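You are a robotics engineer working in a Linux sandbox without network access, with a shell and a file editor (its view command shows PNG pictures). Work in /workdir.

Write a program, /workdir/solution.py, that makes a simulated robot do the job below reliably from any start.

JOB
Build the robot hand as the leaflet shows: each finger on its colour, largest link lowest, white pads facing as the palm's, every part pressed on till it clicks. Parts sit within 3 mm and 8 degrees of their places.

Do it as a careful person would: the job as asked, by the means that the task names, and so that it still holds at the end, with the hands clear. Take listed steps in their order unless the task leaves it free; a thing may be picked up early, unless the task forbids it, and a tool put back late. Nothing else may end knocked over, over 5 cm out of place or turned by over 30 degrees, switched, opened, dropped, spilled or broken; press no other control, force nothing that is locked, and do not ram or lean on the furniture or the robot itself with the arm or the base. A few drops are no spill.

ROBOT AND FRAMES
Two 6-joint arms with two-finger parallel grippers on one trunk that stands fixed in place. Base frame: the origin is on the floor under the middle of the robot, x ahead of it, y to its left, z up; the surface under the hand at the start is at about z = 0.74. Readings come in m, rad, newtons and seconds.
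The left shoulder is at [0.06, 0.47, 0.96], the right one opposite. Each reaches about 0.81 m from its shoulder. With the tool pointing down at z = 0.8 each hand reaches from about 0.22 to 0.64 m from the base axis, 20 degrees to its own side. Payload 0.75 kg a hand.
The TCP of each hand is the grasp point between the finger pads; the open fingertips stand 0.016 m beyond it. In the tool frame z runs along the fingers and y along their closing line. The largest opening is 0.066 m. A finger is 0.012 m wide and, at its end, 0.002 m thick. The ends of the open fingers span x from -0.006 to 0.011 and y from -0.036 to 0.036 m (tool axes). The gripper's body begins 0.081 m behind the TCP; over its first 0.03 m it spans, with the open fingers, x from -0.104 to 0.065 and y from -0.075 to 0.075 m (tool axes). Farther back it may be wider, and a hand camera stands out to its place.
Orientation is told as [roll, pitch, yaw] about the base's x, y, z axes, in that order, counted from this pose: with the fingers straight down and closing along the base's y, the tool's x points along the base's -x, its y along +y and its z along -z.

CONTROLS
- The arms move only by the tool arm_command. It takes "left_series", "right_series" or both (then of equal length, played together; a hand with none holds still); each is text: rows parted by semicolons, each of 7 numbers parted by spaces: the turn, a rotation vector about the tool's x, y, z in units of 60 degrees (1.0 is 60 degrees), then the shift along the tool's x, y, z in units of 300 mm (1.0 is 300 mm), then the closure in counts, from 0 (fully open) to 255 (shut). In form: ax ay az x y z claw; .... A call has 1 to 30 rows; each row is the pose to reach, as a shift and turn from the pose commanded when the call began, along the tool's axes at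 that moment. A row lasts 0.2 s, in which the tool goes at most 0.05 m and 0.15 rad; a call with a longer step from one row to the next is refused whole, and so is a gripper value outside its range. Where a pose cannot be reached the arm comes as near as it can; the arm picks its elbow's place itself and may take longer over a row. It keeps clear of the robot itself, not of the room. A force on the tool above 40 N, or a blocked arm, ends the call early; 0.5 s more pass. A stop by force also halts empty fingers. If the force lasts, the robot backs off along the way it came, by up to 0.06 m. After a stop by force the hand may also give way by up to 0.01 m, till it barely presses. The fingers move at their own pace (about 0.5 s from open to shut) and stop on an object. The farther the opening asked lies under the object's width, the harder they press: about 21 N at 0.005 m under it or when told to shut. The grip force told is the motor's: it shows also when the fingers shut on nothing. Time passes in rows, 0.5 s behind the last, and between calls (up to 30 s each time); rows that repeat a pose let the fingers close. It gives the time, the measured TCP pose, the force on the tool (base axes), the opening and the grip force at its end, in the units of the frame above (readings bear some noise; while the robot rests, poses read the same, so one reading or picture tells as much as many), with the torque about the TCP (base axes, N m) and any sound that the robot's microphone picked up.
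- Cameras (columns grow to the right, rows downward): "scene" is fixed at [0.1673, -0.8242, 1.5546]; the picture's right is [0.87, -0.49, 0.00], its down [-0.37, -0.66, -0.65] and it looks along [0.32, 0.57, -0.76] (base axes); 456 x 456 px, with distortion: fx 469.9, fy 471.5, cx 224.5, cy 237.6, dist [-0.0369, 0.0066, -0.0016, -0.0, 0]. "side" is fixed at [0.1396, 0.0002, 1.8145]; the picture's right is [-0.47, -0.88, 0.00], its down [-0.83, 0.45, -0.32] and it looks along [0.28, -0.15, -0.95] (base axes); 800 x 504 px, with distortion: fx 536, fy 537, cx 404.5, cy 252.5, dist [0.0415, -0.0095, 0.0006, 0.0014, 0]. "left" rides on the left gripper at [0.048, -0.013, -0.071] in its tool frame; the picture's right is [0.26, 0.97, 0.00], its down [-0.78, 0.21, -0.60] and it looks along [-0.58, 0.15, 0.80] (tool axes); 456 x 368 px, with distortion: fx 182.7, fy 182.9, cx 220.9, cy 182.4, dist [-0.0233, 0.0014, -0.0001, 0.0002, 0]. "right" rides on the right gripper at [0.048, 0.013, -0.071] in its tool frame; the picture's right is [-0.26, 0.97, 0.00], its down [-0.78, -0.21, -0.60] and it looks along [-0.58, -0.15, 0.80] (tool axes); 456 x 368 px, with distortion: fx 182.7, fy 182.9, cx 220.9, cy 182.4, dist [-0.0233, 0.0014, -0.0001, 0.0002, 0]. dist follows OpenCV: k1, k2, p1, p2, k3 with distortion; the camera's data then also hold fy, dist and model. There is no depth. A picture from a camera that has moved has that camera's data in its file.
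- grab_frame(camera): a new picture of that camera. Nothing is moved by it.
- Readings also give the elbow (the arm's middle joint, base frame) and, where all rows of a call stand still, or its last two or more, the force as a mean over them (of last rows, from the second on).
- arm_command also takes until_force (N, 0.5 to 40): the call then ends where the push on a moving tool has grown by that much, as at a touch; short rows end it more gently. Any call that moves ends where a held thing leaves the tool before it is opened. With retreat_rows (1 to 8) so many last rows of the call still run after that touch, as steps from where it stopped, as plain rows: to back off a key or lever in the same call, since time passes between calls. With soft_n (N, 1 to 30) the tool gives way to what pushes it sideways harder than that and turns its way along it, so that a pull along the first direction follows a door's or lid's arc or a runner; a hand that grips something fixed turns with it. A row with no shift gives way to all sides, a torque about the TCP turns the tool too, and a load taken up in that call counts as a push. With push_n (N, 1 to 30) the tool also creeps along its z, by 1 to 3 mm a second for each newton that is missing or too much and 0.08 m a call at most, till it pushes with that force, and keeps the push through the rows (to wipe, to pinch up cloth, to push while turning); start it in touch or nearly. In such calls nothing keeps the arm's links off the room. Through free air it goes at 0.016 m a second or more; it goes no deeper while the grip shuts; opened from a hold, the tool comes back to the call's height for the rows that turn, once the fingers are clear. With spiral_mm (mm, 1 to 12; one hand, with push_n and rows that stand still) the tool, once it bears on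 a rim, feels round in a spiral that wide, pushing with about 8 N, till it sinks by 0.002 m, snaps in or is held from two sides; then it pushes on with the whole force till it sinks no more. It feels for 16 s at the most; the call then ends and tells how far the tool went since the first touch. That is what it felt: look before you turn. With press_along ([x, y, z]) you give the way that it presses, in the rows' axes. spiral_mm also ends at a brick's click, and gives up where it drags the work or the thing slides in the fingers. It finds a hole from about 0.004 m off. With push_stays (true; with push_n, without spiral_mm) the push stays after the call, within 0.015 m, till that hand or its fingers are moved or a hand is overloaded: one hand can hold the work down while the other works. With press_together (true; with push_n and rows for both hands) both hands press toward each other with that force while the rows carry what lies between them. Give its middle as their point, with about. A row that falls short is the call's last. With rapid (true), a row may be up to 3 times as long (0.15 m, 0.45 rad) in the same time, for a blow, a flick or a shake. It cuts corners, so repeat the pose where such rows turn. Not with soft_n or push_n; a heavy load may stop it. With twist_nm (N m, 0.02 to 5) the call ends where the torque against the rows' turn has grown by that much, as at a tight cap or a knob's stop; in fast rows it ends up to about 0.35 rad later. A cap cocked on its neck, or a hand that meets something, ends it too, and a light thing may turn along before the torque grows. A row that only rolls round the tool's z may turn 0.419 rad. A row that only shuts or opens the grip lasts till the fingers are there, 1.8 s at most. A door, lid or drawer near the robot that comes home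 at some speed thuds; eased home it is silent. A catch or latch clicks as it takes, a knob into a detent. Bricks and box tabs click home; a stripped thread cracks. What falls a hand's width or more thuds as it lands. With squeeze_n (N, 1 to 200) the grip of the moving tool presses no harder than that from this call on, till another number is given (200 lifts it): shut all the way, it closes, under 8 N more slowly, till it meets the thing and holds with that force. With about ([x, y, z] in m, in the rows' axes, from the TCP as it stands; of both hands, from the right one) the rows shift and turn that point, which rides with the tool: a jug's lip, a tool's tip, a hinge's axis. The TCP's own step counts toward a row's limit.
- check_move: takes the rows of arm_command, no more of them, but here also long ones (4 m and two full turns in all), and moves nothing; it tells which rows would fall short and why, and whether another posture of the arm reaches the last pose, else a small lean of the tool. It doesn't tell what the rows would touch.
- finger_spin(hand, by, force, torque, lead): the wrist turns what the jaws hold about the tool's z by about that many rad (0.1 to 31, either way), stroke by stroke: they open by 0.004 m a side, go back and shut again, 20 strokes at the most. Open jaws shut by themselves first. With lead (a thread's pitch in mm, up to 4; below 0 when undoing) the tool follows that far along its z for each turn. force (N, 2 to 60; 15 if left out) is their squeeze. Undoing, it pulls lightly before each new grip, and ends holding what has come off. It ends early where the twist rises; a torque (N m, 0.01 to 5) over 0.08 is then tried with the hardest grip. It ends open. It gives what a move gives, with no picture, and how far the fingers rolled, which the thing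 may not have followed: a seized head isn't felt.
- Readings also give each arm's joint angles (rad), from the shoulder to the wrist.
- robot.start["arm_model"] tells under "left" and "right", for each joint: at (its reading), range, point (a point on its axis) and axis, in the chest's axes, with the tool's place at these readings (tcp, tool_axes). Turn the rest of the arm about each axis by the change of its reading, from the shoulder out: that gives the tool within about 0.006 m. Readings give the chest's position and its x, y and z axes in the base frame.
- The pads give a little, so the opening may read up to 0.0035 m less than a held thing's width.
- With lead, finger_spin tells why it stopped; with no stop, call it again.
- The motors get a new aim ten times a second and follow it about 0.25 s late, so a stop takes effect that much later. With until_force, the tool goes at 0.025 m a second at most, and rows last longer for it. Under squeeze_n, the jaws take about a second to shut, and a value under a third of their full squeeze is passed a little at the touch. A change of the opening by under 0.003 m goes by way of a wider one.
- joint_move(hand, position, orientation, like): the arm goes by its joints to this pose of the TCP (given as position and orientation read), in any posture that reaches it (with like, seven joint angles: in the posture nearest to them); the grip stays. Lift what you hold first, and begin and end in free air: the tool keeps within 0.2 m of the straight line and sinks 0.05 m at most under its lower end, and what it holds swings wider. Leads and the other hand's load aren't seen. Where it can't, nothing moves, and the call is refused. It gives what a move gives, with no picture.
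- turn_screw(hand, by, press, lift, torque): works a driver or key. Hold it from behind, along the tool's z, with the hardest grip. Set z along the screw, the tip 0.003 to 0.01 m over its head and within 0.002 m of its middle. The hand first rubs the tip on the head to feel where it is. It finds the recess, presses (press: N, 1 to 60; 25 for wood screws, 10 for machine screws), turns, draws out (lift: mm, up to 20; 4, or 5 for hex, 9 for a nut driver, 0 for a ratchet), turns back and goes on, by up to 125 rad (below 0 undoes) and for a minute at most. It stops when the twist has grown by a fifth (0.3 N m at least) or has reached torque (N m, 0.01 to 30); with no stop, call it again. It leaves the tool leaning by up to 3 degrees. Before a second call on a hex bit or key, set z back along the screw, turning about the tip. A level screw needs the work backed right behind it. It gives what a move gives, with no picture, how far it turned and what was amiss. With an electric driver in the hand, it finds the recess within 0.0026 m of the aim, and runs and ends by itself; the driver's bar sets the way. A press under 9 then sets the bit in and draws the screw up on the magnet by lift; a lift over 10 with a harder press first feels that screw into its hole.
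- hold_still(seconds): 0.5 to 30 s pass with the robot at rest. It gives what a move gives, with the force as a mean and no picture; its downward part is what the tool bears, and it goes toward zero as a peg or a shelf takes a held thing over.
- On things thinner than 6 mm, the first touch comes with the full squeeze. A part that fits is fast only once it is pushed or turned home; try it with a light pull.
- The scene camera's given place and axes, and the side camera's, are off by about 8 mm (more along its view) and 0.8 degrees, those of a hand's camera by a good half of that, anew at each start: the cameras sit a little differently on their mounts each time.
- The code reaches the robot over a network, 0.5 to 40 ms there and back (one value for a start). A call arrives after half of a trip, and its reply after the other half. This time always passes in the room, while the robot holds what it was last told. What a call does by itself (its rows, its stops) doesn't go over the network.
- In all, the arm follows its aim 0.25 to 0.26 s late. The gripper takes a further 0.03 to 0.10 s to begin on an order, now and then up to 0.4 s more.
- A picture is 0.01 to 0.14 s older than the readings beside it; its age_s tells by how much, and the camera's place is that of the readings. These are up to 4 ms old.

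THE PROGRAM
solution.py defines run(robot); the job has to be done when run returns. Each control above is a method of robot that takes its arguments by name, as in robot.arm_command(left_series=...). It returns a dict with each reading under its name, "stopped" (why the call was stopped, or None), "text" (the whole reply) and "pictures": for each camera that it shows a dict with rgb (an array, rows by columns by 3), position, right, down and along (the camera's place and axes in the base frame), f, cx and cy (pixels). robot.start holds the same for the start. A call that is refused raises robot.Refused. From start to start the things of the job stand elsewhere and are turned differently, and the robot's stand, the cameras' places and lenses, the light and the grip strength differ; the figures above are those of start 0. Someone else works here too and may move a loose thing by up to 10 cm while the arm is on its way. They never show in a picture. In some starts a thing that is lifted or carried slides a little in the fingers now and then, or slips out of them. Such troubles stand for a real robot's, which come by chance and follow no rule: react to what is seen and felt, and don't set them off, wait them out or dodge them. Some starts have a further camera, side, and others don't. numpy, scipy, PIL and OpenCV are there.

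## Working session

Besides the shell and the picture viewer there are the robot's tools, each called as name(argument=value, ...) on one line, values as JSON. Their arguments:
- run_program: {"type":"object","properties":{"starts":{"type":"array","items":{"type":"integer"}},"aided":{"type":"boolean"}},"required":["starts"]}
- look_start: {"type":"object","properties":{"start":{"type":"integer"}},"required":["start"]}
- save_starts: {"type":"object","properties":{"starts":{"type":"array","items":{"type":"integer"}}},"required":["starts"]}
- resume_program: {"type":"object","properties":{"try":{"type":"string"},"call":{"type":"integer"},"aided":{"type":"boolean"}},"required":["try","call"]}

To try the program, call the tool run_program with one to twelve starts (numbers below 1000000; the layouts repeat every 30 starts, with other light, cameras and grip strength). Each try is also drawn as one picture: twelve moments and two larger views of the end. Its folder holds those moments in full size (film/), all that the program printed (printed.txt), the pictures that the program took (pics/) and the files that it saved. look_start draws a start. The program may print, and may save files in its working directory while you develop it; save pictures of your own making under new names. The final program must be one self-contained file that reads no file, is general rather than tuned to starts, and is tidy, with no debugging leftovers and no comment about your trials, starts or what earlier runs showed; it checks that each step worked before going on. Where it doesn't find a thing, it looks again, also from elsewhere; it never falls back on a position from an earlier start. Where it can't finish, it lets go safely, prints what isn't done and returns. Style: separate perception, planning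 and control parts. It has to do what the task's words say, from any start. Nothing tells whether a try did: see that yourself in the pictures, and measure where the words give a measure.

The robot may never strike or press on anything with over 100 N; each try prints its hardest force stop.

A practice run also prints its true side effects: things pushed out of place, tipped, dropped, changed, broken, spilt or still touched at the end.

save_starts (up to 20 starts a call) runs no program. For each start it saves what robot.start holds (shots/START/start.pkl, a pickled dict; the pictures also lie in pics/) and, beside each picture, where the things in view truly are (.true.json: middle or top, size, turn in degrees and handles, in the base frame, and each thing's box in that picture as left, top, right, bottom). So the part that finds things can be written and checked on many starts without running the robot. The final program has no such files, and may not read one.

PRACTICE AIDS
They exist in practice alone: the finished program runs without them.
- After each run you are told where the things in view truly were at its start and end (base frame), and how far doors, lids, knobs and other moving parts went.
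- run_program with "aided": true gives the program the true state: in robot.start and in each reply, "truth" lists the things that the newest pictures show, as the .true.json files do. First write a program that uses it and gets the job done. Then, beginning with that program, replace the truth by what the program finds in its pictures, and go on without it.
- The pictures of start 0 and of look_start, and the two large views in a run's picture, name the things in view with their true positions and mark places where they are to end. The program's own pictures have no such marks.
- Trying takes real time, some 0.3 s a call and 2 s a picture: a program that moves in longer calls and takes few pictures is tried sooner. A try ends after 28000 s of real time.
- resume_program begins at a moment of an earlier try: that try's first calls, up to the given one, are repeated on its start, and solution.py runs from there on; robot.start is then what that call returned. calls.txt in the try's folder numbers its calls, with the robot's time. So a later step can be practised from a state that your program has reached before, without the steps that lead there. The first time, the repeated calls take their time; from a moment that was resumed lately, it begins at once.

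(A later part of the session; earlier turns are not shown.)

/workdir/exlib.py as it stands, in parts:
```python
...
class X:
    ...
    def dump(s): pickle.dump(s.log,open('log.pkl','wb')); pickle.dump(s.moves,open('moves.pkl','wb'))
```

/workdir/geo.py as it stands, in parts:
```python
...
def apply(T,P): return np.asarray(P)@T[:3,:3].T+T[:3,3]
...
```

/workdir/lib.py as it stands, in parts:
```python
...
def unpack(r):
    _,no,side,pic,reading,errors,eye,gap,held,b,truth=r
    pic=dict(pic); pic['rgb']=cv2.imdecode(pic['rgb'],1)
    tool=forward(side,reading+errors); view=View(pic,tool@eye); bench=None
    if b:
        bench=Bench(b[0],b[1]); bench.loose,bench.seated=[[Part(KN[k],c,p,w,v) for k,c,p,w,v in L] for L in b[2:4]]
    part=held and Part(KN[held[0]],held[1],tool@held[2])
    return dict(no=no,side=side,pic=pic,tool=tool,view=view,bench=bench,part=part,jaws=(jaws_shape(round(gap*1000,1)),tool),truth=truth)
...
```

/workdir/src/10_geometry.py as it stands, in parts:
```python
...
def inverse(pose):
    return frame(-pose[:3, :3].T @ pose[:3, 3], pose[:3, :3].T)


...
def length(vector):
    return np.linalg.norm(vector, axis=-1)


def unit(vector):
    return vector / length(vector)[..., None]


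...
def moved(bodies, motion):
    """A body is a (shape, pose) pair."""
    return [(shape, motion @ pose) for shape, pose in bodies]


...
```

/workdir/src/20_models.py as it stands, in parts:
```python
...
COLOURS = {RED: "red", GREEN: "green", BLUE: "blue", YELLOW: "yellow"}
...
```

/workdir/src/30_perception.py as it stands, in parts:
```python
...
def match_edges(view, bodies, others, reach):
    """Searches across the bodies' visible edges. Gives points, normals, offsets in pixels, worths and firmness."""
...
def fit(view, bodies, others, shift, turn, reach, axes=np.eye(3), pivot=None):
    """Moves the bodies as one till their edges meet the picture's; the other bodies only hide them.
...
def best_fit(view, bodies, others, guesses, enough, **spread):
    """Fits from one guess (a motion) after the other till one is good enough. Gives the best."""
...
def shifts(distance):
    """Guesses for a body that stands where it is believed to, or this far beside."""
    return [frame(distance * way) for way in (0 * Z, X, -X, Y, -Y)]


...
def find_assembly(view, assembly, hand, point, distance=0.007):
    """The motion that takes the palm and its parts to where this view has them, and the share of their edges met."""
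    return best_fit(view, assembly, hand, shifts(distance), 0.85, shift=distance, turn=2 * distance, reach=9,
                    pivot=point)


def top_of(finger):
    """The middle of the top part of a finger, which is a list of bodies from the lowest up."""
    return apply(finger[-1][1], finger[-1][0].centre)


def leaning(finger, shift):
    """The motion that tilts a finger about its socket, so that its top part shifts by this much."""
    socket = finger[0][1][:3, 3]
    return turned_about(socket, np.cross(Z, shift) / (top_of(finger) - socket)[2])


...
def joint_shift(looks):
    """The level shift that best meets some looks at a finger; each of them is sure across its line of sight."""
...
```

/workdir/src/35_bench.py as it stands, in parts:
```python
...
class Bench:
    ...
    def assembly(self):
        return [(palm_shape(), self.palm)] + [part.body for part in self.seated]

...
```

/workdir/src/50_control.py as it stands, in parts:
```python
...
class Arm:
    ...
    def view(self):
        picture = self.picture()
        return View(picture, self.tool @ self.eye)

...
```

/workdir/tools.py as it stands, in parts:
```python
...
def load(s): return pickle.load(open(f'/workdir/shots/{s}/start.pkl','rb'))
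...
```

```bash
cd /workdir && sed -n 330,580p src/30_perception.py; cat lib.py; cat src/90_debug.py
```

```text
def window(eye, point, cells):
    """A square of points round this one, four to a cell, that faces the eye and stands upright in its sight."""
    along = unit(point - eye)
    across = unit(np.cross(along, Z) - 1e-9 * Y)
    steps = (np.arange(4 * cells + 2) - 2 * cells - 0.5) * CELL / 2
    return point + steps[None, :, None] * across + steps[:, None, None] * np.cross(along, across)


def to_cells(image):
    return cv2.resize(image.astype(np.float32), None, fx=0.5, fy=0.5, interpolation=cv2.INTER_AREA)


def drawn(kind, pose, eye, points):
    """How a part would look in a window. For each point: paint, grey less the table's, and nearness to the part."""
    shape, rays = part_shape(kind, RED), unit(points - eye).reshape(-1, 3)
    centre = apply(pose, shape.centre)
    depth, stuff = shape.cast(pose, eye, rays)
    look = np.zeros((len(rays), 3), np.float32)
    if centre[2] < TABLE + 0.035:
        ground = eye + rays * (TABLE - eye[2]) / np.minimum(rays[:, 2:], -0.05)
        look[:, 1] = -0.38 * np.exp(-(length((ground - centre)[:, :2]) / (kind.width / 1000)) ** 2)
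    hit = stuff > 0
    surface = eye + rays[hit] * depth[hit, None]
    up = shape.normals(apply(inverse(pose), surface)) @ pose[2, :3]
    if kind is FINGERTIP:
        look[hit, 1] = 0.4 * up + 24 * (surface[:, 2] - centre[2]) - 0.24
    else:
        shades = np.array([SHADES.get(made_of, SHADES[RED]) for made_of in range(UNKNOWN)])
        flank, top = shades[stuff[hit]].swapaxes(0, 1)
        look[hit, :2] = flank + up[:, None] * (top - flank) - (0, 1)
    look[hit, 2] = 1
    look = look.reshape(points.shape)
    look[..., 2] = cv2.dilate(look[..., 2], cv2.getStructuringElement(cv2.MORPH_ELLIPSE, (19, 19)))
    return cv2.GaussianBlur(look, (0, 0), 4 * length(centre - eye))


def seen(view, mask, colour, points):
    """What the picture has in a window. For each point: paint, grey less the table's, and how much it counts."""
    pixels = view.project(points).astype(np.float32)
    image, weight = sample(view.image, pixels, cv2.INTER_CUBIC), sample(mask, pixels)
    foreign = sum(sample(view.shares[other], pixels) for other in COLOURS if other != colour)
    plain = weight * sample(view.shares[WHITE], pixels) > 0.8
    image /= np.percentile(image[plain].mean(1), 65) if plain.sum() > 200 else 1
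    if colour == WHITE:
        return np.dstack([0.6 * foreign, (image.mean(2) - 1) * (1 - foreign), weight])
    amounts = image @ np.linalg.pinv([PAINTS[colour], np.ones(3)]) - (0, 1)
    return np.dstack([amounts * (1 - foreign[..., None]), weight * (1 - 0.7 * foreign)])


def explained(evidence, look):
    """By how much a look brings down the squared error of the evidence."""
    return (evidence[..., 2:] * look[..., :2] * (2 * evidence[..., :2] - look[..., :2])).sum()


def likeness(evidence, look):
    """How alike evidence and look are round the part, a slope of the light apart: 1 at best."""
    root = np.sqrt(evidence[..., 2] * look[..., 2]).reshape(-1, 1)
    slopes = np.column_stack([np.ones(len(root)), np.indices(look.shape[:2]).reshape(2, -1).T]) * root
    both = np.dstack([evidence[..., :2], look[..., :2]]).reshape(-1, 4) * root
    found, due = np.split(both - slopes @ np.linalg.lstsq(slopes, both, rcond=None)[0], 2, axis=1)
    spread = max(np.sqrt((found ** 2).sum() * (due ** 2).sum()), 0.7 * (due ** 2).sum(), 1e-9)
    return (found * due).sum() / spread * np.sqrt((root ** 2).sum() / look[..., 2].sum())


@functools.cache
def templates(kind, rest, slope_step, range_step):
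    """A resting part as drawn for each turn step, seen along x and downward at this slope and range."""
    along = np.sin(slope_step * SLOPE_STEP) * X - np.cos(slope_step * SLOPE_STEP) * Z
    point = Z * (TABLE + SIGHT_HEIGHT)
    eye = point - along * np.exp(range_step * RANGE_STEP)
    looks = []
    for step in range(1 if kind is FINGERTIP and rest == 0 else TURN_STEPS):
        rotation = turned(Z * step * 2 * np.pi / TURN_STEPS) @ RESTS[rest]
        height = apply(resting(kind, rotation, point), part_shape(kind, RED).centre)[2]
        pose = resting(kind, rotation, point + along * (height - point[2]) / along[2])
        looks.append(to_cells(drawn(kind, pose, eye, window(eye, point, TEMPLATE_CELLS))))
    return np.array(looks, np.float16).reshape(len(looks), -1, 3)


def seeds(view, mask):
    """Places on the table where a colour, or a white spot, stands out, as (colour, point) pairs."""
    cell = 0.004
    steps = np.arange(-SIGHT_RANGE, SIGHT_RANGE, cell, dtype=np.float32)
    points = np.dstack([*np.meshgrid(steps + view.eye[0], steps + view.eye[1]),
                        np.full((len(steps),) * 2, TABLE + SIGHT_HEIGHT)])
    pixels, sight = view.project(points).astype(np.float32), points - view.eye
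    distance = length(sight)
    usable = (sample(mask, pixels) > 0.9) & (distance < SIGHT_RANGE) & (sight[..., 2] < -0.4 * distance)

    def blurred(image, width):
        return cv2.GaussianBlur(image, (0, 0), width / cell)

    maps = {colour: blurred(sample(view.shares[colour] * mask, pixels), 0.009) - 0.15 for colour in COLOURS}
    light = sample(view.light, pixels)
    grey = usable * sample(view.shares[WHITE], pixels) + 1e-6
    around = blurred(light * grey, 0.018) / blurred(grey, 0.018)
    maps[WHITE] = blurred(grey * (light / (around + 1e-6) - 1), 0.005) - 0.06
    return [(colour, point) for colour, peaks in maps.items()
            for point in points[usable & (peaks > 0) & (peaks == cv2.dilate(peaks, np.ones((5, 5))))]]


def rests_of(colour):
    return range(FINGERTIP.rests if colour == WHITE else len(RESTS))


def recognise(view, mask, colour, point, rests):
    """The part that best explains the picture near the point, and how much it explains."""
    cells = to_cells(seen(view, mask, colour, window(view.eye, point, TEMPLATE_CELLS + SHIFT_CELLS)))
    size = 2 * TEMPLATE_CELLS + 1
    shifted = np.lib.stride_tricks.sliding_window_view(cells, (size, size), (0, 1))
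    shifted = np.moveaxis(shifted, 2, 0).reshape(3, -1, size * size)
    paint, grey = shifted[:2] * shifted[2]
    sight = point - view.eye
    slope, distance = round(np.arccos(-unit(sight)[2]) / SLOPE_STEP), round(np.log(length(sight)) / RANGE_STEP)
    found = []
    for kind in [FINGERTIP] if colour == WHITE else LINKS:
        for rest in (rest for rest in rests if rest < kind.rests):
            looks = templates(kind, rest, slope, distance).astype(np.float32)
            its_paint, its_grey = looks[..., :2].T.copy()
            gains = 2 * (paint @ its_paint + grey @ its_grey) - shifted[2] @ (its_paint ** 2 + its_grey ** 2)
            gains *= 1 if rest == 0 else LYING_ODDS
            shift, step = np.unravel_index(gains.argmax(), gains.shape)
            found.append((gains.max(), kind, rest, shift, step, looks[step], gains.max(0)))
    gain, kind, rest, shift, step, look, by_turn = max(found, key=lambda match: match[0])
    rotation = turned(Z * (heading(sight) + step * 2 * np.pi / TURN_STEPS)) @ RESTS[rest]
    height = apply(resting(kind, rotation, point), part_shape(kind, RED).centre)[2]
    aim = to_cells(window(view.eye, point, SHIFT_CELLS)).reshape(-1, 3)[shift]
    part = Part(kind, colour, resting(kind, rotation, view.at_height(unit(aim - view.eye), height)))
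    part.weight = likeness(*[cells.reshape(size, size, 3) for cells in (shifted[:, shift].T, look)])
    if kind is not FINGERTIP and rest == 0:
        part.votes = np.roll(by_turn, 1 - step).reshape(4, -1)[:, :3].max(1) - gain
    return gain, part


def free_share(view, mask, part):
    return sample(mask, view.project(apply(part.pose, part.shape.corners))[None]).mean()


def find_parts(view, mask, places, lying_within):
    """The loose parts that the view shows at these seeds. Their weights tell how good a look it gives of them."""
    matches = [recognise(view, mask, colour, point, [0]) for colour, point in places]
    for i, (colour, point) in enumerate(places):
        if matches[i][1].weight < 0.88 and length(point - view.eye) < lying_within:
            matches[i] = recognise(view, mask, colour, point, rests_of(colour))
    parts = []
    for _, part in sorted(matches, key=lambda match: -match[0]):
        if part.weight > 0.68 and all(length((part.centre - other.centre)[:2]) > 0.022 for other in parts):
            parts.append(part)
    for part in parts:
        part.weight = part.weight ** 4 * (0.1 + free_share(view, mask, part) ** 6) / length(part.centre - view.eye) ** 2
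        part.votes *= min(part.weight / 20, 1)
    return parts


def is_gone(view, mask, part):
    """Whether the view shows nothing like the part where it should be."""
    points = window(view.eye, part.centre, TEMPLATE_CELLS)
    return likeness(seen(view, mask, part.colour, points), drawn(part.kind, part.pose, view.eye, points)) < 0.35


def quarter_turned(pose, quarters):
    return pose @ frame(rotation=turned(Z * quarters * np.pi / 2))


def fit_resting(view, shape, pose, others, guesses=(np.eye(4),)):
    """Fits a part on the table from near by. Gives its pose and the share of its edges that are met."""
    motion, share = best_fit(view, [(shape, pose)], others, guesses, 0.6, shift=(0.004, 0.004, 0.002),
                             turn=(0.005, 0.005, 0.12), reach=4)
    return motion @ pose, share


def is_there(view, part, others):
    """Whether the view shows the part's outline where it should be."""
    return fit_resting(view, *part.body, others, shifts(0.005))[1] > 0.75


def weigh(view, mask, part, options):
    """How much of the picture round a part each option explains; an option is a kind and a pose."""
    points = window(view.eye, part.centre, TEMPLATE_CELLS + 3)
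    evidence = seen(view, mask, part.colour, points)
    return np.array([explained(evidence, drawn(kind, pose, view.eye, points)) / 4 for kind, pose in options])


def examine(view, mask, part, others):
    """Fits a part from near by, in the quarter turn that all looks so far speak for. Gives the share of edges met."""
    fits = [fit_resting(view, part.shape, part.pose, others, shifts(0.005))]
    if part.upright and part.kind is not FINGERTIP:
        fits += [fit_resting(view, part.shape, quarter_turned(fits[0][0], turn), others) for turn in (1, 2, 3)]
        gains = weigh(view, mask, part, [(part.kind, pose) for pose, _ in fits])
        note("examine", str(part), part.votes, gains - gains.max(), np.array([100 * f[1] for f in fits]))
        votes = np.maximum(part.votes, -50) + np.maximum(gains - gains.max(), -40)
        fits, part.votes = fits[votes.argmax():], np.roll(votes - votes.max(), -votes.argmax())
    part.pose, share = fits[0]
    return share


def identify(looks, part):
    """Settles what a part is and how it rests, from close looks: (view, open mask, other bodies) triples."""
    options = [part] + [recognise(view, mask, part.colour, part.centre, [rest])[1]
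                        for view, mask, _ in looks for rest in rests_of(part.colour)]
    gains, shares = np.zeros((2, len(options)))
    for view, mask, others in looks:
        poses, its_shares = zip(*[fit_resting(view, *option.body, others, shifts(0.004)) for option in options])
        fits = [(option.kind, pose) for option, pose in zip(options, poses)]
        gains, shares = gains + weigh(view, mask, part, fits), shares + its_shares
    note("identify", [o.kind.name[:2] for o in options], gains, 50 * shares)
    part.kind, part.pose = fits[(gains * shares ** (2 if part.kind is FINGERTIP else 1)).argmax()]
    part.votes, part.doubtful, part.studied = np.zeros(4), False, True
    for view, mask, others in looks:
        examine(view, mask, part, others)


# ---- The part in the hand --------------------------------------------------------------------------------------------

SHRINK = 0.001      # so much farther off than it is does a held link seem, for its rounded edges


def slides(tool, pose):
    """Ways in which a held part may have shifted since it had this pose, the smallest first."""
    pinch, y, z = apply(tool, PINCH), tool[:3, 1], tool[:3, 2]
    face = max([*pose[:3, :3].T, *-pose[:3, :3].T], key=lambda normal: normal @ y)
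    squared = turned_about(pinch, np.cross(face, y))
    down = unit(y[2] * y - Z + 1e-6 * z)
    ways = sorted(itertools.product((0, 1, -1), (0, 1, -1, 2, 3)), key=length)
    return [np.eye(4)] + [frame(0.006 * (aside * np.cross(down, y) + sunk * down)) @ squared for aside, sunk in ways]


def find_in_hand(view, jaws, body, others, askew):
    """The pose of the part between the jaws, and the share of its edges that are met.

    A swing about the closing line shows but faintly, so it is believed only if it meets clearly more edges.
    """
    def fitted(guesses, swing):
        return best_fit(view, [body], [jaws] + others, guesses, 0.75, shift=(0.003, 0.0007, 0.003),
                        turn=(wobble, swing, wobble), reach=6, axes=tool[:3, :3], pivot=apply(tool, PINCH))

    (shape, pose), tool, wobble = body, jaws[1], 0.1 if askew else 0.02
    motion, share = unswung, _ = fitted(slides(tool, pose), 0.03)
    for swing in (0, 0.25, -0.25, 0.5, -0.5):
        if share < 0.9:
            guess = turned_about(apply(unswung @ pose, shape.centre), swing * tool[:3, 1]) @ unswung
            swung, its_share = fitted([fitted([guess], 0.3)[0]], 0.3)
            if its_share > share + (0.1 if motion is unswung else 0.02):
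                motion, share = swung, its_share
    shrink = SHRINK if shape.stuff[0] in COLOURS else 0
    return frame(shrink * unit(view.eye - apply(pose, shape.centre))) @ motion @ pose, share
import glob,os,pickle
def note(*a): pass
note_leans=note_picture=note_move=note_goal=note_state=note_step=note_bench=note_in_hand=note_calibration=note
for _f in sorted(glob.glob('/workdir/src/[0-8]*.py')): exec(compile(open(_f).read(),_f,'exec'))
KN={k.name:k for k in LAYERS}; NAMES={v:k for k,v in COLOURS.items()}
def records(run):
    f=open(sorted(glob.glob(f'/workdir/runs/{run.rstrip(chr(47))}*/data.pkl'),key=len)[0],'rb'); out=[]
    while True:
        try: out.append(pickle.load(f))
        except Exception: return out
def unpack(r):
    _,no,side,pic,reading,errors,eye,gap,held,b,truth=r
    pic=dict(pic); pic['rgb']=cv2.imdecode(pic['rgb'],1)
    tool=forward(side,reading+errors); view=View(pic,tool@eye); bench=None
    if b:
        bench=Bench(b[0],b[1]); bench.loose,bench.seated=[[Part(KN[k],c,p,w,v) for k,c,p,w,v in L] for L in b[2:4]]
    part=held and Part(KN[held[0]],held[1],tool@held[2])
    return dict(no=no,side=side,pic=pic,tool=tool,view=view,bench=bench,part=part,jaws=(jaws_shape(round(gap*1000,1)),tool),truth=truth)
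def draw(view,bodies,scale=2,others=[]):
    img=cv2.resize(np.clip(view.image*150,0,255).astype(np.uint8)[...,::-1].copy(),None,fx=scale,fy=scale,interpolation=cv2.INTER_CUBIC)
    for shape,pose in bodies:
        pts,_=outline(view,shape,pose); s=pts-view.eye
        pts=pts[cast(list(bodies)+others,view.eye,unit(s))[0]>length(s)-3e-4]
        for u,v in (view.project(pts)+0.5)*scale-0.5:
            if 0<=u<img.shape[1]-1 and 0<=v<img.shape[0]-1: img[int(round(v)),int(round(u))]=(255,0,255)
    return img
def camera_of(picture):
    axes = np.column_stack([picture["right"], picture["down"], picture["along"]])
    return frame(picture["position"], Rotation.from_matrix(axes).as_matrix())


# ---- development logging ----
import pickle, time, traceback
np.set_printoptions(linewidth=220, suppress=True, precision=1)
_LOG = open('log.txt', 'w', buffering=1); _DATA = open('data.pkl', 'wb'); _T0 = time.time(); _S = dict(t=0, n=0, pic=0, truth={})
def note(*a):
    print('%4.0f %5.1f c%d p%d' % (time.time() - _T0, _S['t'], _S['n'], _S['pic']), *[('%.2f' % x if isinstance(x, float) else x) for x in a], file=_LOG)
def _dump(*a): pickle.dump(a, _DATA); _DATA.flush()
def note_picture(arm, picture):
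    job = _S['job']; b = job.bench; _S['pic'] += 1
    pic = dict(picture); pic['rgb'] = cv2.imencode('.png', picture['rgb'])[1]
    pp = lambda L: [(p.kind.name, p.colour, p.pose, p.weight, p.votes) for p in L]
    _dump('pic', _S['pic'], arm.side, pic, arm.reading, arm.errors, arm.eye, arm.gap, arm.part and (arm.part.kind.name, arm.part.colour, arm.held),
          b and (b.palm, b.leaflet, pp(b.loose), pp(b.seated)), _S['last'].get('truth'))
def note_move(arm, n, r):
    extra = [l for l in r['text'].split('\n') if l.strip() and not l.startswith(('left_', 'right_', 'chest', 'time_s', 'left joints', 'right joints', 'stops so far'))]
    if extra: note('  reply', extra)
    _dump('move', _S['n'], arm.side, arm.command, arm.reading, arm.trend, arm.bias, r[arm.side + '_ft_force'], r[arm.side + '_wrist_torque'], arm.gap, n, extra)
def note_goal(arm, q, free):
    _dump('goal', _S['n'], arm.side, q - arm.errors, arm.reading, free)
def note_state(arm, tag, goal, foot):
    note('  ', tag, 1000 * arm.miss(goal, foot), np.degrees(turn_of(arm.tool[:3, :3] @ goal[:3, :3].T)), 'F', arm.force)
def note_step(job, part, step):
    g = step.grasp; R = g.tool[:3, :3] @ DOWN
    note('STEP', str(part), g.side, 'final' if step.final else 'relay', 'cost %.1f' % step.cost, 'face %.0f tilt %.0f h %.0f' % (np.degrees(heading(R[:, 1])) - 90, np.degrees(np.arctan2(-R[2, 0], R[2, 2])), 1000 * apply(g.tool, PINCH)[2]), 1000 * part.centre, '' if g.square else 'ASKEW %s' % g.tool[:3, 1].round(2).tolist(), 'upright' if part.upright else 'LYING', part.votes)
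def note_bench(job, tag):
    b = job.bench
    note('BENCH', tag, 'leaflet', None if b.leaflet is None else (1000 * b.leaflet[:2, 3], round(np.degrees(heading(b.leaflet[:3, 0])))), '; '.join('%s %s w%.0f' % (p, (1000 * p.centre[:2]).round(), p.weight) for p in b.loose))
def note_in_hand(arm, pose, share):
    h = inverse(arm.tool) @ pose; c = arm.part.shape.centre
    note('in hand', float(share), 1000 * (apply(h, c) - apply(arm.held, c)), np.degrees(turn_of(h[:3, :3] @ arm.held[:3, :3].T)), 'gap %.1f' % (1000 * arm.gap))
def note_calibration(job, palm):
    r = collections.defaultdict(list)
    for s in job.sightings:
        a = job.arms[s.side]; r[s.side].append(1000 * length(apply(forward(s.side, s.reading + a.errors) @ a.eye @ s.palm, s.point) - apply(palm, s.point)))
    note('calibrated', *['%s n%d med %.1f max %.1f %s' % (k[0], len(v), np.median(v), max(v), np.degrees(job.arms[k].errors)) for k, v in r.items()], 1000 * palm[:3, 3])
def note_leans(fingers, looks):
    for colour, its in zip(fingers, zip(*looks)):
        note('lean', COLOURS[colour], 1000 * joint_shift(its)[:2], *['az%.0f %s %.0f' % (np.degrees(heading(-v)), 1000 * s[:2], e) for v, s, e in its])
def note_truth(names=('fingertip',)):
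    note('truth', [(t['name'][:9], t['centre'], t['tilt']) for t in _S['last'].get('truth', []) if t['name'] in names])
def load_state(job, path):
    st = pickle.load(open(path, 'rb')); KN = {k.name: k for k in LAYERS}; b = st['bench']
    job.bench = Bench(b[0], b[1]); job.bench.loose, job.bench.seated = [[Part(KN[k], c, p, w, v) for k, c, p, w, v in L] for L in b[2:4]]
    for k, c in st.get('add', []):
        job.bench.seated.append(Part(KN[k], WHITE if k == 'fingertip' else c, seat_of(b[0], c, KN[k])))
    for side, a in job.arms.items():
        a.errors, a.eye = st[side]; a.mount = a.eye; a.mount_share = 1; a.synchronise()
    job.calibrate = lambda: None
class _Spy:
    def __init__(s, robot): s._r = robot
    def __getattr__(s, k):
        v = getattr(s._r, k)
        if k in ('start', 'Refused'): return v
        def f(**kw):
            if _S['n'] > 900: raise RuntimeError('call cap')
            r = v(**kw); _S['n'] += 1; _S['t'] = r.get('time_s', _S['t']); _S['last'] = r
            return r
        return f
_run, _init = run, Job.__init__
def _init2(self, robot): _S['job'] = self; _init(self, robot)
Job.__init__ = _init2
def run(robot):
    try: _run(_Spy(robot))
    except Exception: note(traceback.format_exc()); print(traceback.format_exc()[-600:])
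    note('END cpu %.0f' % time.process_time())
```

```bash
cd /workdir && cat > t104.py <<'EOF'
from lib import *
import sys
np.set_printoptions(linewidth=200,suppress=True,precision=1)
ins=pickle.load(open('inspections.pkl','rb'))
print(len(ins))
run,recs=ins[-1]
print(run,[len(r) for r in recs])
u=unpack(recs[0])
for t in u['truth'][:30]: print(t)
print([(str(p),(1000*p.centre).round(1)) for p in u['bench'].seated], u['bench'].palm)
EOF
OMP_NUM_THREADS=1 python t104.py; cat src/35_bench.py
```

```text
128
037_start421 [11, 11, 11]
{'name': 'red knuckle', 'centre': [0.478, -0.008, 0.864], 'size': [0.035, 0.039, 0.057], 'yaw': -90.0, 'tilt': 0, 'foot_top_z': [0.835, 0.892]}
{'name': 'red long link', 'centre': [0.478, -0.008, 0.905], 'size': [0.028, 0.034, 0.047], 'yaw': -91.0, 'tilt': 0, 'foot_top_z': [0.881, 0.928]}
{'name': 'red short link', 'centre': [0.474, -0.008, 0.935], 'size': [0.024, 0.024, 0.036], 'yaw': -91.0, 'tilt': 0, 'foot_top_z': [0.917, 0.953]}
{'name': 'fingertip', 'centre': [0.475, -0.059, 0.957], 'size': [0.024, 0.024, 0.03], 'yaw': 29.0, 'tilt': 0, 'foot_top_z': [0.942, 0.972]}
{'name': 'green knuckle', 'centre': [0.477, -0.06, 0.864], 'size': [0.035, 0.039, 0.057], 'yaw': -91.0, 'tilt': 0, 'foot_top_z': [0.835, 0.892]}
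{'name': 'green long link', 'centre': [0.477, -0.06, 0.905], 'size': [0.028, 0.034, 0.047], 'yaw': -91.0, 'tilt': 0, 'foot_top_z': [0.881, 0.928]}
{'name': 'green short link', 'centre': [0.474, -0.059, 0.935], 'size': [0.024, 0.024, 0.036], 'yaw': -90.0, 'tilt': 0, 'foot_top_z': [0.917, 0.953]}
{'name': 'fingertip', 'centre': [0.475, -0.008, 0.957], 'size': [0.024, 0.024, 0.03], 'yaw': 136.0, 'tilt': 0, 'foot_top_z': [0.942, 0.972]}
{'name': 'blue knuckle', 'centre': [0.478, -0.112, 0.863], 'size': [0.035, 0.039, 0.057], 'yaw': -90.0, 'tilt': 0, 'foot_top_z': [0.835, 0.892]}
{'name': 'blue long link', 'centre': [0.477, -0.112, 0.904], 'size': [0.028, 0.034, 0.047], 'yaw': -90.0, 'tilt': 0, 'foot_top_z': [0.881, 0.928]}
{'name': 'blue short link', 'centre': [0.474, -0.112, 0.935], 'size': [0.024, 0.024, 0.036], 'yaw': -90.0, 'tilt': 0, 'foot_top_z': [0.917, 0.953]}
{'name': 'fingertip', 'centre': [0.475, -0.112, 0.957], 'size': [0.024, 0.024, 0.03], 'yaw': 176.0, 'tilt': 0, 'foot_top_z': [0.942, 0.972]}
{'name': 'yellow knuckle', 'centre': [0.477, -0.168, 0.821], 'size': [0.035, 0.039, 0.057], 'yaw': -90.0, 'tilt': 0, 'foot_top_z': [0.792, 0.849]}
{'name': 'yellow long link', 'centre': [0.477, -0.168, 0.861], 'size': [0.028, 0.034, 0.047], 'yaw': -90.0, 'tilt': 0, 'foot_top_z': [0.838, 0.885]}
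{'name': 'yellow short link', 'centre': [0.474, -0.168, 0.892], 'size': [0.024, 0.024, 0.036], 'yaw': -90.0, 'tilt': 0, 'foot_top_z': [0.874, 0.91]}
{'name': 'fingertip', 'centre': [0.475, -0.168, 0.914], 'size': [0.024, 0.024, 0.03], 'yaw': -98.0, 'tilt': 0, 'foot_top_z': [0.899, 0.929]}
[('yellow knuckle', array([ 480.8, -164. ,  821.9])), ('blue knuckle', array([ 480.5, -108.3,  864.4])), ('green knuckle', array([480.1, -56.3, 864.4])), ('red knuckle', array([479.8,  -4.3, 864.4])), ('yellow long link', array([ 480.8, -164. ,  862.9])), ('blue long link', array([ 480.5, -108.3,  905.4])), ('green long link', array([480.1, -56.3, 905.4])), ('red long link', array([479.8,  -4.3, 905.4])), ('yellow short link', array([ 477.3, -164. ,  893.4])), ('blue short link', array([ 477. , -108.3,  935.9])), ('green short link', array([476.6, -56.3, 935.9])), ('red short link', array([476.3,  -4.3, 935.9])), ('fingertip', array([ 478.3, -164. ,  915.4])), ('fingertip', array([ 478. , -108.3,  957.9])), ('fingertip', array([477.6, -56.3, 957.9])), ('fingertip', array([477.3,  -4.3, 957.9]))] [[ 0.   1.   0.   0.5]
 [-1.   0.   0.  -0.1]
 [ 0.   0.   1.   0.7]
 [ 0.   0.   0.   1. ]]
# ---- What is known of the bench --------------------------------------------------------------------------------------

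WELL_SEEN = 3


class Bench:
    """The palm, the leaflet, and the parts: those that are loose and those that are seated."""

    def __init__(self, palm, leaflet):
        self.palm, self.leaflet = palm, leaflet
        self.loose, self.seated = [], []
        self.tumbled = False
        self.lost_at = {}       # by name, where a part was last known before it went missing
        self.shunned = []       # places where a part could not be put down
        self.misses = collections.Counter()     # by arm and by way of holding, how often a part would not click on
        cells = np.mgrid[TABLE_FROM[0] + 0.06:TABLE_TO[0] - 0.05:0.05, TABLE_FROM[1] + 0.03:0.3:0.05, 0.02:1]
        self.cells = apply(palm, cells.reshape(3, -1).T)
        self.sighted = np.zeros(len(self.cells), bool)

    @property
    def assembly(self):
        return [(palm_shape(), self.palm)] + [part.body for part in self.seated]

    @property
    def fixtures(self):
        return self.assembly + ([] if self.leaflet is None else [(leaflet_shape(), self.leaflet)])

    def bodies(self, but=None):
        return self.fixtures + [part.body for part in self.loose if part is not but]

    def move_palm(self, palm):
        for part in self.seated:
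            part.pose = palm @ inverse(self.palm) @ part.pose
        self.palm = palm

    def on_table(self, points, margin=0.0):
        local = apply(inverse(self.palm), points)[..., :2]
        return ((local > TABLE_FROM + margin) & (local < TABLE_TO - margin)).all(-1)

    def candidates(self, kind, colour):
        """The loose parts that could go on this seat, the best seen first."""
        parts = [part for part in self.loose
                 if part.kind is kind and part.colour in (colour, WHITE) and not part.hopeless]
        return sorted(parts, key=lambda part: -part.weight)[:len(self.open_seats(kind)) if kind is FINGERTIP else 1]

    def finger(self, colour):
        """The parts that are seated on this socket, from the lowest up."""
        socket = seat_of(self.palm, colour, KNUCKLE)
        return [part for part in self.seated if length((part.pose - socket)[:2, 3]) < 0.015]

    def open_seats(self, kind):
        """The colours of the fingers that still lack this kind of part, in the order in which they are built."""
        return [colour for colour in (YELLOW, BLUE, GREEN, RED) if len(self.finger(colour)) <= LAYERS.index(kind)]

    def fingers_for(self, part):
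        return [colour for colour in self.open_seats(part.kind) if part.colour in (colour, WHITE)]

    def wanted(self):
        """The loose parts that have a seat waiting."""
        return [part for part in self.loose
                if any(part in self.candidates(part.kind, colour) for colour in self.fingers_for(part))]

    def lacks(self, kind, colour):
        """Whether too few parts for this open seat, and for those like it, have been seen well."""
        needed = len(self.open_seats(kind)) if kind is FINGERTIP else 1
        return sum(part.weight > WELL_SEEN for part in self.candidates(kind, colour)) < needed

    def lacking(self):
        return [(kind, colour) for kind in LAYERS for colour in self.open_seats(kind) if self.lacks(kind, colour)]

    def observe(self, view, hand):
        """Brings the loose parts up to date with a view; hand is the bodies at the camera. Gives the open mask."""
        mask = view.open_mask(hand + self.fixtures + [(trunk_shape(), np.eye(4))])
        places = [(colour, point) for colour, point in seeds(view, mask) if self.on_table(point) and in_reach(point)]
        due = [part for part in self.loose
               if length(part.centre - view.eye) < 0.33 and free_share(view, mask, part) > 0.95]
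        places += [(part.colour, part.centre) for part in due
                   if all(colour != part.colour or length(point - part.centre) > 0.015 for colour, point in places)]
        found = find_parts(view, mask, places, 0.36 if self.tumbled else 0)
        for known in due:
            sight = known.centre - view.eye
            covered = cast([part.body for part in found], view.eye, unit(sight)[None])[0][0] < length(sight) - 0.03
            if not covered and all(length((part.centre - known.centre)[:2]) > 0.025 for part in found):
                if not is_there(view, known, hand + self.bodies(but=known)):
                    known.weight /= 2
                if known.weight < 0.3 or is_gone(view, mask, known):
                    note("gone", str(known), 1000 * known.centre, known.weight)
                    self.loose.remove(known)
                    self.lost_at[str(known)] = known.centre
        for part in found:
            self.merge(part, view, hand)
        self.sighted |= (sample(mask, view.project(self.cells)[None])[0] > 0.9) & (length(self.cells - view.eye) < 0.42)
        return mask

    def forget_doubles(self, part):
        """Forgets the parts of this one's colour that cannot be where they were seen, since it is there."""
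        self.loose = [other for other in self.loose
                      if other is part or other.colour != part.colour or length(other.centre - part.centre) > 0.016]

    def merge(self, part, view, hand):
        """Enters a part that the view shows. One look overrules a study only if the studied outline is not there."""
        def off(other):
            """Measured at the other's height, since a lying part can pass for an upright one on its line of sight."""
            return length(view.at_height(unit(part.centre - view.eye), other.centre[2]) - other.centre)

        def apart(other):
            return off(other) - 0.01 * (str(other) == str(part))

        part.doubtful = self.tumbled
        known = min(self.loose, key=apart, default=None)
        if known is None or apart(known) > 0.018 + 0.03 * length(part.centre - view.eye):
            self.loose.append(part)
            return
        better, turn = part.weight > min(0.8 * known.weight, 12), heading(part.pose[:3, 0] @ known.pose[:3, :3])
        quarters = round(turn / (np.pi / 2))
        if (str(known) == str(part) and known.upright and part.upright and apart(known) < 0.008
                and (part.kind is FINGERTIP or abs(turn - quarters * np.pi / 2) < 25 * DEGREE)):
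            votes = known.votes + np.roll(part.votes, quarters)
            if better:
                known.pose, known.weight = quarter_turned(part.pose, -quarters), part.weight
            best = votes.argmax()
            known.pose, known.votes = quarter_turned(known.pose, best), np.roll(votes - votes[best], -best)
        elif known.studied and (known.colour == part.colour and off(known) < 0.012
                                or better and is_there(view, known, hand + self.bodies(but=known))):
            known.weight = max(known.weight, part.weight)
        elif better:
            vars(known).update(vars(part))
```

```bash
cd /workdir && cat > t104.py <<'EOF'
from lib import *
import sys
np.set_printoptions(linewidth=200,suppress=True,precision=1)
ins=pickle.load(open('inspections.pkl','rb'))
def leans2(view, palm, fingers, hand):
    whole, _ = find_assembly(view, sum(fingers, [palm]), hand, fingers[0][0][1][:3, 3])
    for finger in fingers:
        rest, top = sum([other for other in fingers if other is not finger], [palm]), top_of(finger)
        offset = fit(view, moved(rest, whole), hand + moved(finger, whole), shift=0.002, turn=0.008, reach=3)[0] @ whole
        finger, others = moved(finger, offset), hand + moved(rest, offset)
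        socket = finger[0][1][:3, 3]
        lean, _ = best_fit(view, finger, others, [leaning(finger, guess[:3, 3]) for guess in shifts(0.01)], 0.55,
                           shift=0.0005, turn=(0.04, 0.04, 0.005), reach=6, pivot=socket)
        def ev(bodies):
            matches, evidence = match_edges(view, bodies, others, 2), 0.0
            if matches:
                points, _, offsets, worth, firmness = matches
                evidence = (worth * firmness * (np.abs(offsets) < 1) * ((points - socket)[:, 2] / 0.1) ** 2).sum()
            return evidence
        out=[]
        bent=moved(finger,lean)
        def res(b): return unit(top - view.eye), apply(inverse(offset), top_of(b)) - top, ev(b)
        out.append(res(bent))
        for start in (1,2):
            b=bent
            if len(bent)>start:
                m,_=fit(view,bent[start:],others+bent[:start],shift=0.0005,turn=(0.03,0.03,0.005),reach=3,pivot=bent[start][1][:3,3])
                b=bent[:start]+moved(bent[start:],m)
            out.append(res(b))
        k=max(len(bent)-2,0)
        m,_=fit(view,bent[k:],others+bent[:k],shift=(0.002,0.002,0.0005),turn=0.003,reach=3)
        out.append(res(bent[:k]+moved(bent[k:],m)))
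        yield out
out=[]
part=int(sys.argv[1])
for n,(run,recs) in enumerate(ins):
    if n%2!=part: continue
    us=[unpack(r) for r in recs]; bench=us[0]['bench']
    truth=[t for u in us for t in (u['truth'] or [])]
    if not truth: continue
    fingers={c:[p.body for p in bench.finger(c)] for c in COLOURS if bench.finger(c)}
    looks=[list(leans2(u['view'],bench.assembly[0],list(fingers.values()),[u['jaws']])) for u in us]
    for i,c in enumerate(fingers):
        est=[joint_shift([l[i][v] for l in looks])[:2] for v in range(4)]
        top=bench.finger(c)[-1]
        cand=[t for t in truth if t['name']==str(top) and length(np.array(t['centre'])-top.centre)<0.022]
        if not cand: continue
        out.append((n,run,c,len(fingers[c]),np.array(cand[0]['centre']),[t for t in truth if 'palm' in t['name']][:1],np.array(est),[[l[i][v] for l in looks] for v in range(4)]))
pickle.dump(out,open(f't104_{part}.pkl','wb'))
EOF
(OMP_NUM_THREADS=1 python t104.py 0 & OMP_NUM_THREADS=1 python t104.py 1; wait); python - <<'EOF'
import pickle
o=pickle.load(open('/workdir/t104_0.pkl','rb'))
print(len(o)); print(o[-1][:7])
EOF
```

```text
256
(126, '037_start420', 4, 4, array([ 0.425, -0.268,  0.914]), [], array([[-0.00020435, -0.00081676],
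       [-0.00024529, -0.00070407],
       [-0.00029067, -0.00067698],
       [-0.00022145, -0.00075364]]))
```

```bash
cd /workdir && cat > t105.py <<'EOF'
import pickle,numpy as np,glob,collections
np.set_printoptions(linewidth=200,suppress=True,precision=1)
o=pickle.load(open('t104_0.pkl','rb'))+pickle.load(open('t104_1.pkl','rb'))
o.sort(key=lambda r:(r[0],r[2]))
dx={1:2.5,2:2.5,3:-1,4:0}; dy={1:52,2:0,3:-52,4:-108}
# palm y candidates
ys=collections.Counter(round(r[4][1]*1000-dy[r[2]]) for r in o); print(sorted(ys.items()))
rows=[]
for r in o:
    x=r[4][0]*1000-dx[r[3]]; y=r[4][1]*1000-dy[r[2]]
    ex=x-min((375,425,475),key=lambda a:abs(a-x)); ey=y-(round((y+10)/50)*50-10)
    rows.append((r,np.array([ex,ey]),r[6]*1000))
T=np.array([a[1] for a in rows]); E=np.array([a[2] for a in rows]); N=np.array([a[0][3] for a in rows])
for n in (2,3,4):
    s=N==n
    print(n,s.sum(),[ (np.sqrt(((E[s,v]-T[s])**2).sum(1).mean()).round(2), np.linalg.norm(E[s,v]-T[s],axis=1).max().round(1)) for v in range(4)], [(E[s,v]-T[s]).mean(0).round(2).tolist() for v in range(4)])
for r,t,e in rows:
    if np.linalg.norm(t)>1.9 or np.linalg.norm(e,axis=1).max()>1.6: print(r[0],r[1],r[2],r[3],t,'|',*e)
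EOF
python t105.py
```

```text
[(-211, 1), (-210, 11), (-161, 2), (-160, 25), (-159, 1), (-112, 3), (-111, 13), (-110, 138), (-109, 13), (-105, 1), (-63, 3), (-62, 2), (-61, 12), (-60, 69), (-59, 8), (-58, 2), (-13, 1), (-11, 21), (-10, 47), (-9, 7), (-8, 3), (-3, 1), (37, 1), (38, 2), (39, 12), (40, 39), (41, 18), (89, 5), (90, 5), (91, 1), (92, 1), (139, 13), (140, 29), (141, 2)]
2 11 [(np.float64(0.66), np.float64(1.1)), (np.float64(0.65), np.float64(1.1)), (np.float64(0.66), np.float64(1.1)), (np.float64(0.71), np.float64(1.2))] [[0.2, -0.27], [0.19, -0.29], [0.2, -0.27], [0.25, -0.29]]
3 27 [(np.float64(0.98), np.float64(1.6)), (np.float64(0.97), np.float64(1.6)), (np.float64(0.96), np.float64(1.6)), (np.float64(0.99), np.float64(1.6))] [[0.0, 0.42], [0.03, 0.42], [0.01, 0.41], [0.02, 0.44]]
4 465 [(np.float64(0.91), np.float64(3.5)), (np.float64(0.9), np.float64(3.6)), (np.float64(0.9), np.float64(3.5)), (np.float64(0.9), np.float64(3.6))] [[-0.05, 0.05], [-0.09, 0.04], [-0.11, 0.03], [-0.1, 0.04]]
2 020_start13 2 4 [ 0. -2.] | [-0.3 -1.9] [-0.3 -1.9] [-0.4 -1.9] [-0.4 -1.9]
7 020_start29 1 4 [1. 0.] | [1.8 1.2] [1.8 1.2] [1.8 1.2] [1.7 1.2]
8 020_start29 2 4 [ 0. -1.] | [ 1.1 -1.3] [ 1.1 -1.4] [ 1.  -1.4] [ 1.1 -1.3]
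8 020_start29 4 4 [-5.  0.] | [-2.2 -0.6] [-2.6 -0.6] [-2.5 -0.6] [-2.5 -0.6]
9 020_start29 4 4 [-3.  0.] | [-1.5 -0.9] [-1.6 -1. ] [-1.7 -1. ] [-1.6 -0.9]
10 020_start3 3 4 [1. 1.] | [0.5 1.7] [0.5 1.7] [0.5 1.7] [0.4 1.7]
13 023_start300 1 4 [0. 1.] | [0.5 1.7] [0.5 1.7] [0.5 1.7] [0.5 1.7]
14 023_start302 4 4 [ 0. -1.] | [-0.2 -2. ] [-0.3 -2.2] [-0.3 -2.3] [-0.3 -2.1]
15 023_start302 4 4 [0. 0.] | [ 0.3 -1.7] [ 0.2 -1.8] [ 0.2 -1.8] [ 0.2 -1.8]
19 023_start308 1 4 [-1.  0.] | [0.5 1.7] [0.5 1.7] [0.5 1.6] [0.5 1.7]
19 023_start308 2 4 [ 1. -3.] | [ 1.5 -3.5] [ 1.6 -3.6] [ 1.5 -3.6] [ 1.5 -3.6]
19 023_start308 4 4 [2. 1.] | [ 1.8 -0.2] [ 1.7 -0.2] [ 1.7 -0.3] [ 1.7 -0.2]
20 023_start308 1 4 [-1.  0.] | [0.7 1.9] [0.7 1.9] [0.6 1.9] [0.6 1.9]
20 023_start308 4 4 [2. 1.] | [ 1.7 -0.5] [ 1.7 -0.5] [ 1.7 -0.5] [ 1.6 -0.4]
21 023_start308 1 4 [0. 0.] | [1.3 1.6] [1.3 1.6] [1.3 1.6] [1.3 1.6]
21 023_start308 4 4 [2. 1.] | [ 1.6 -0.5] [ 1.5 -0.5] [ 1.5 -0.5] [ 1.5 -0.5]
22 023_start308 1 4 [0. 0.] | [1.5 1.9] [1.5 1.9] [1.4 1.9] [1.4 2. ]
22 023_start308 4 4 [2. 1.] | [ 1.6 -0.4] [ 1.5 -0.4] [ 1.5 -0.5] [ 1.5 -0.4]
23 023_start308 1 4 [0. 0.] | [1.4 1.6] [1.4 1.6] [1.3 1.5] [1.3 1.6]
23 023_start308 4 4 [2. 1.] | [ 1.7 -0.6] [ 1.7 -0.6] [ 1.7 -0.6] [ 1.7 -0.5]
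24 023_start312 1 4 [3. 0.] | [2.2 0.4] [2.2 0.4] [2.2 0.4] [2.2 0.4]
32 023_start322 1 4 [ 0. -2.] | [ 0.2 -1.2] [ 0.1 -1.4] [ 0.  -1.4] [ 0.1 -1.3]
33 024_start301 1 4 [0. 1.] | [-1.1  1.3] [-1.1  1.3] [-1.2  1.3] [-1.   1.3]
34 024_start303 2 4 [2. 0.] | [ 1.5 -0.4] [ 1.5 -0.4] [ 1.5 -0.4] [ 1.6 -0.4]
37 024_start311 1 3 [0. 5.] | [-0.4  3.8] [-0.4  4.1] [-0.4  4. ] [-0.4  3.9]
39 024_start311 2 4 [1. 1.] | [1.5 1.1] [1.2 1. ] [1.1 1. ] [1.2 1.1]
44 024_start319 1 4 [ 0. -2.] | [-0.2 -1.7] [-0.2 -1.7] [-0.2 -1.7] [-0.2 -1.7]
46 024_start340 1 4 [-2. -1.] | [-1.5 -0.3] [-1.6 -0.3] [-1.7 -0.3] [-1.6 -0.3]
48 025_start323 4 3 [3. 1.] | [3.4 0.8] [3.4 0.8] [3.4 0.8] [3.4 0.8]
49 025_start323 4 3 [2. 0.] | [1.2 0.8] [1.3 0.9] [1.3 0.9] [1.2 0.9]
50 025_start323 1 4 [1. 0.] | [3.2 2.8] [3.2 2.9] [3.1 2.8] [3.2 2.8]
50 025_start323 3 4 [-2. -1.] | [-1.9 -0.4] [-1.9 -0.5] [-1.8 -0.5] [-1.8 -0.5]
50 025_start323 4 4 [2. 0.] | [ 2.2 -0.3] [ 2.2 -0.3] [ 2.3 -0.4] [ 2.2 -0.3]
51 025_start323 1 4 [0. 0.] | [0.1 1.8] [0.2 1.9] [0.2 1.8] [0.2 1.9]
52 025_start325 1 4 [1. 0.] | [1.5 0.5] [1.6 0.4] [1.5 0.4] [1.5 0.4]
56 025_start329 2 4 [0. 2.] | [-0.2  1. ] [-0.3  1.1] [-0.4  1.1] [-0.3  1.1]
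56 025_start329 3 4 [-2.  0.] | [-2.2 -0.5] [-2.5 -0.6] [-2.5 -0.6] [-2.4 -0.6]
57 025_start329 2 4 [0. 2.] | [-0.5  0.9] [-0.6  1. ] [-0.6  1.1] [-0.6  1. ]
58 025_start333 1 4 [0. 0.] | [-1.4  0.8] [-1.4  0.8] [-1.4  0.8] [-1.5  0.9]
58 025_start333 2 4 [2. 0.] | [ 1.8 -0.4] [ 1.8 -0.4] [ 1.8 -0.5] [ 1.8 -0.4]
60 025_start335 1 4 [ 0. -2.] | [-0.2 -1.1] [-0.2 -1.1] [-0.2 -1.1] [-0.3 -1.2]
67 026_start345 1 4 [2. 1.] | [1.9 2.6] [2.  2.7] [2.  2.6] [2.  2.6]
67 026_start345 2 4 [2. 0.] | [2.4 0.2] [2.4 0.2] [2.4 0.2] [2.4 0.2]
73 026_start352 1 4 [ 0. -2.] | [ 0.2 -0.9] [ 0.1 -0.9] [ 0.1 -1. ] [ 0.1 -0.9]
74 026_start353 1 4 [ 1. -2.] | [2.2 1. ] [2.2 1.1] [2.2 1.1] [2.3 1.1]
74 026_start353 3 4 [ 1. -2.] | [-0.5 -2.2] [-0.3 -2.2] [-0.3 -2.2] [-0.4 -2.2]
74 026_start353 4 4 [2. 1.] | [1.1 1.3] [1.1 1.4] [1.1 1.3] [1.1 1.4]
75 026_start353 1 4 [-2.  0.] | [-0.1  1.8] [-0.2  1.9] [-0.2  1.9] [-0.2  1.9]
75 026_start353 4 4 [2. 1.] | [ 1.8 -0.2] [ 1.9 -0.1] [ 1.8 -0.2] [ 1.9 -0.1]
76 026_start353 3 4 [0. 1.] | [0.2 1.6] [0.3 1.7] [0.3 1.7] [0.3 1.7]
78 026_start354 1 4 [ 4. -1.] | [ 2.8 -0.3] [ 2.8 -0.2] [ 2.8 -0.2] [ 2.8 -0.3]
94 034_start302 3 3 [2. 7.] | [2.1 6.3] [2.4 6.5] [2.4 6.4] [2.1 6.6]
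96 034_start302 2 3 [ 1. -3.] | [ 1.2 -3.1] [ 1.2 -3.2] [ 1.2 -3.3] [ 1.2 -3.1]
96 034_start302 3 4 [0. 2.] | [-0.3  1.4] [-0.4  1.4] [-0.4  1.4] [-0.4  1.4]
97 034_start302 3 4 [0. 2.] | [-0.4  1.3] [-0.5  1.3] [-0.4  1.3] [-0.4  1.3]
98 034_start302 3 4 [0. 2.] | [-0.4  0.8] [-0.5  0.8] [-0.5  0.8] [-0.5  0.8]
102 034_start401 2 4 [0. 1.] | [0.1 1.6] [-0.   1.6] [-0.1  1.6] [0.  1.6]
107 034_start406 4 2 [6.5 1. ] | [6.1 0.5] [6.2 0.5] [6.1 0.5] [6.2 0.4]
114 037_start412 1 4 [ 1. -3.] | [ 0.3 -0.5] [ 0.3 -0.7] [ 0.2 -0.8] [ 0.2 -0.7]
114 037_start412 2 4 [ 1. -3.] | [ 1.4 -1.4] [ 1.5 -1.6] [ 1.5 -1.5] [ 1.4 -1.5]
115 037_start412 1 4 [ 1. -3.] | [ 0.4 -1.3] [ 0.5 -1.7] [ 0.5 -1.8] [ 0.2 -1.6]
117 037_start414 1 4 [0. 0.] | [-1.4  0.9] [-1.4  1. ] [-1.5  1. ] [-1.5  0.9]
118 037_start415 2 4 [2. 0.] | [1.5 0.2] [1.5 0.1] [1.4 0.1] [1.4 0.1]
120 037_start417 1 4 [6. 1.] | [4.9 1.4] [5.2 1.6] [5.2 1.5] [5.1 1.5]
120 037_start417 3 4 [0. 2.] | [-0.1  2.2] [-0.1  2.4] [-0.1  2.4] [-0.1  2.3]
124 037_start419 1 4 [3. 0.] | [2.5 0.7] [2.6 0.6] [2.6 0.6] [2.6 0.6]
124 037_start419 2 4 [0. 0.] | [-2.5 -0.9] [-2.5 -0.8] [-2.6 -0.8] [-2.5 -0.8]
124 037_start419 3 4 [3. 1.] | [1.9 0.8] [1.9 0.8] [2.  0.8] [1.9 0.8]
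124 037_start419 4 4 [0. 0.] | [-1.1 -0.4] [-1.4 -0.7] [-1.5 -0.8] [-1.4 -0.5]
```

```bash
cd /workdir && cat >> t105.py <<'EOF'
print('----')
C=np.array([a[0][2] for a in rows])
for c in (1,2,3,4):
    s=(C==c)&(N==4); d=E[s,0]-T[s]
    print(c,d.mean(0).round(2).tolist(),d.std(0).round(2).tolist(), 'slope',[np.polyfit(T[s,k],E[s,0,k],1).round(2).tolist() for k in (0,1)])
    for j in range(3):
        L=[(a[0][7][0][j],a[1]) for a in rows if a[0][2]==c and a[0][3]==4 and len(a[0][7][0])==3]
        e=[]
        for (sight,shift,ev),t in L:
            ac=np.array([-sight[1],sight[0]]);ac/=np.linalg.norm(ac)
            e.append((ac@(shift[:2]*1000-t),np.degrees(np.arctan2(sight[1],sight[0])),ev))
        e=np.array(e); print('    look',j,'across err mean %.2f sd %.2f'%(e[:,0].mean(),e[:,0].std()),'az',np.percentile(e[:,1],[5,50,95]),'ev',np.percentile(e[:,2],[5,50,95]))
EOF
python t105.py | sed -n '/----/,$p'
```

```text
----
1 [-0.03, 0.61] [0.69, 0.7] slope [[0.72, 0.04], [0.58, 0.53]]
    look 0 across err mean -0.47 sd 2.70 az [42.  60.1 85.6] ev [ 3.4 49.6 72.2]
    look 1 across err mean 0.63 sd 0.55 az [ 3.9 30.4 42.3] ev [ 47.3  82.5 111.9]
    look 2 across err mean -0.15 sd 0.82 az [-70.8 -39.9  92.3] ev [ 11.9 122.5 136.8]
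2 [0.01, 0.06] [0.49, 0.58] slope [[0.85, 0.03], [0.62, -0.01]]
    look 0 across err mean 0.02 sd 0.51 az [30.6 54.5 84.4] ev [  9.   66.2 103.3]
    look 1 across err mean 0.09 sd 0.53 az [-13.3  15.1  30.7] ev [ 79.1  91.2 114.2]
    look 2 across err mean -0.27 sd 0.67 az [-75.3 -51.9  93. ] ev [  7.4  91.6 105.2]
3 [-0.21, 0.23] [0.45, 0.55] slope [[0.71, -0.2], [0.54, 0.27]]
    look 0 across err mean 0.45 sd 0.40 az [15.7 46.9 84. ] ev [ 68.9  95.4 136. ]
    look 1 across err mean 0.20 sd 0.57 az [-28.6  -3.1  15.5] ev [104.6 120.2 138.4]
    look 2 across err mean -0.17 sd 0.64 az [-78.1 -59.9  94.2] ev [ 41.1  72.6 110.5]
4 [0.01, -0.67] [0.45, 0.41] slope [[0.64, 0.04], [0.49, -0.67]]
    look 0 across err mean -0.51 sd 0.43 az [-3.2 32.1 80.2] ev [ 70.7  94.1 149.7]
    look 1 across err mean -0.57 sd 0.52 az [-41.1 -21.4  -3.3] ev [ 46.   92.8 116.3]
    look 2 across err mean 0.13 sd 0.55 az [-81.5 -65.5  97.4] ev [14.5 43.2 99. ]
```

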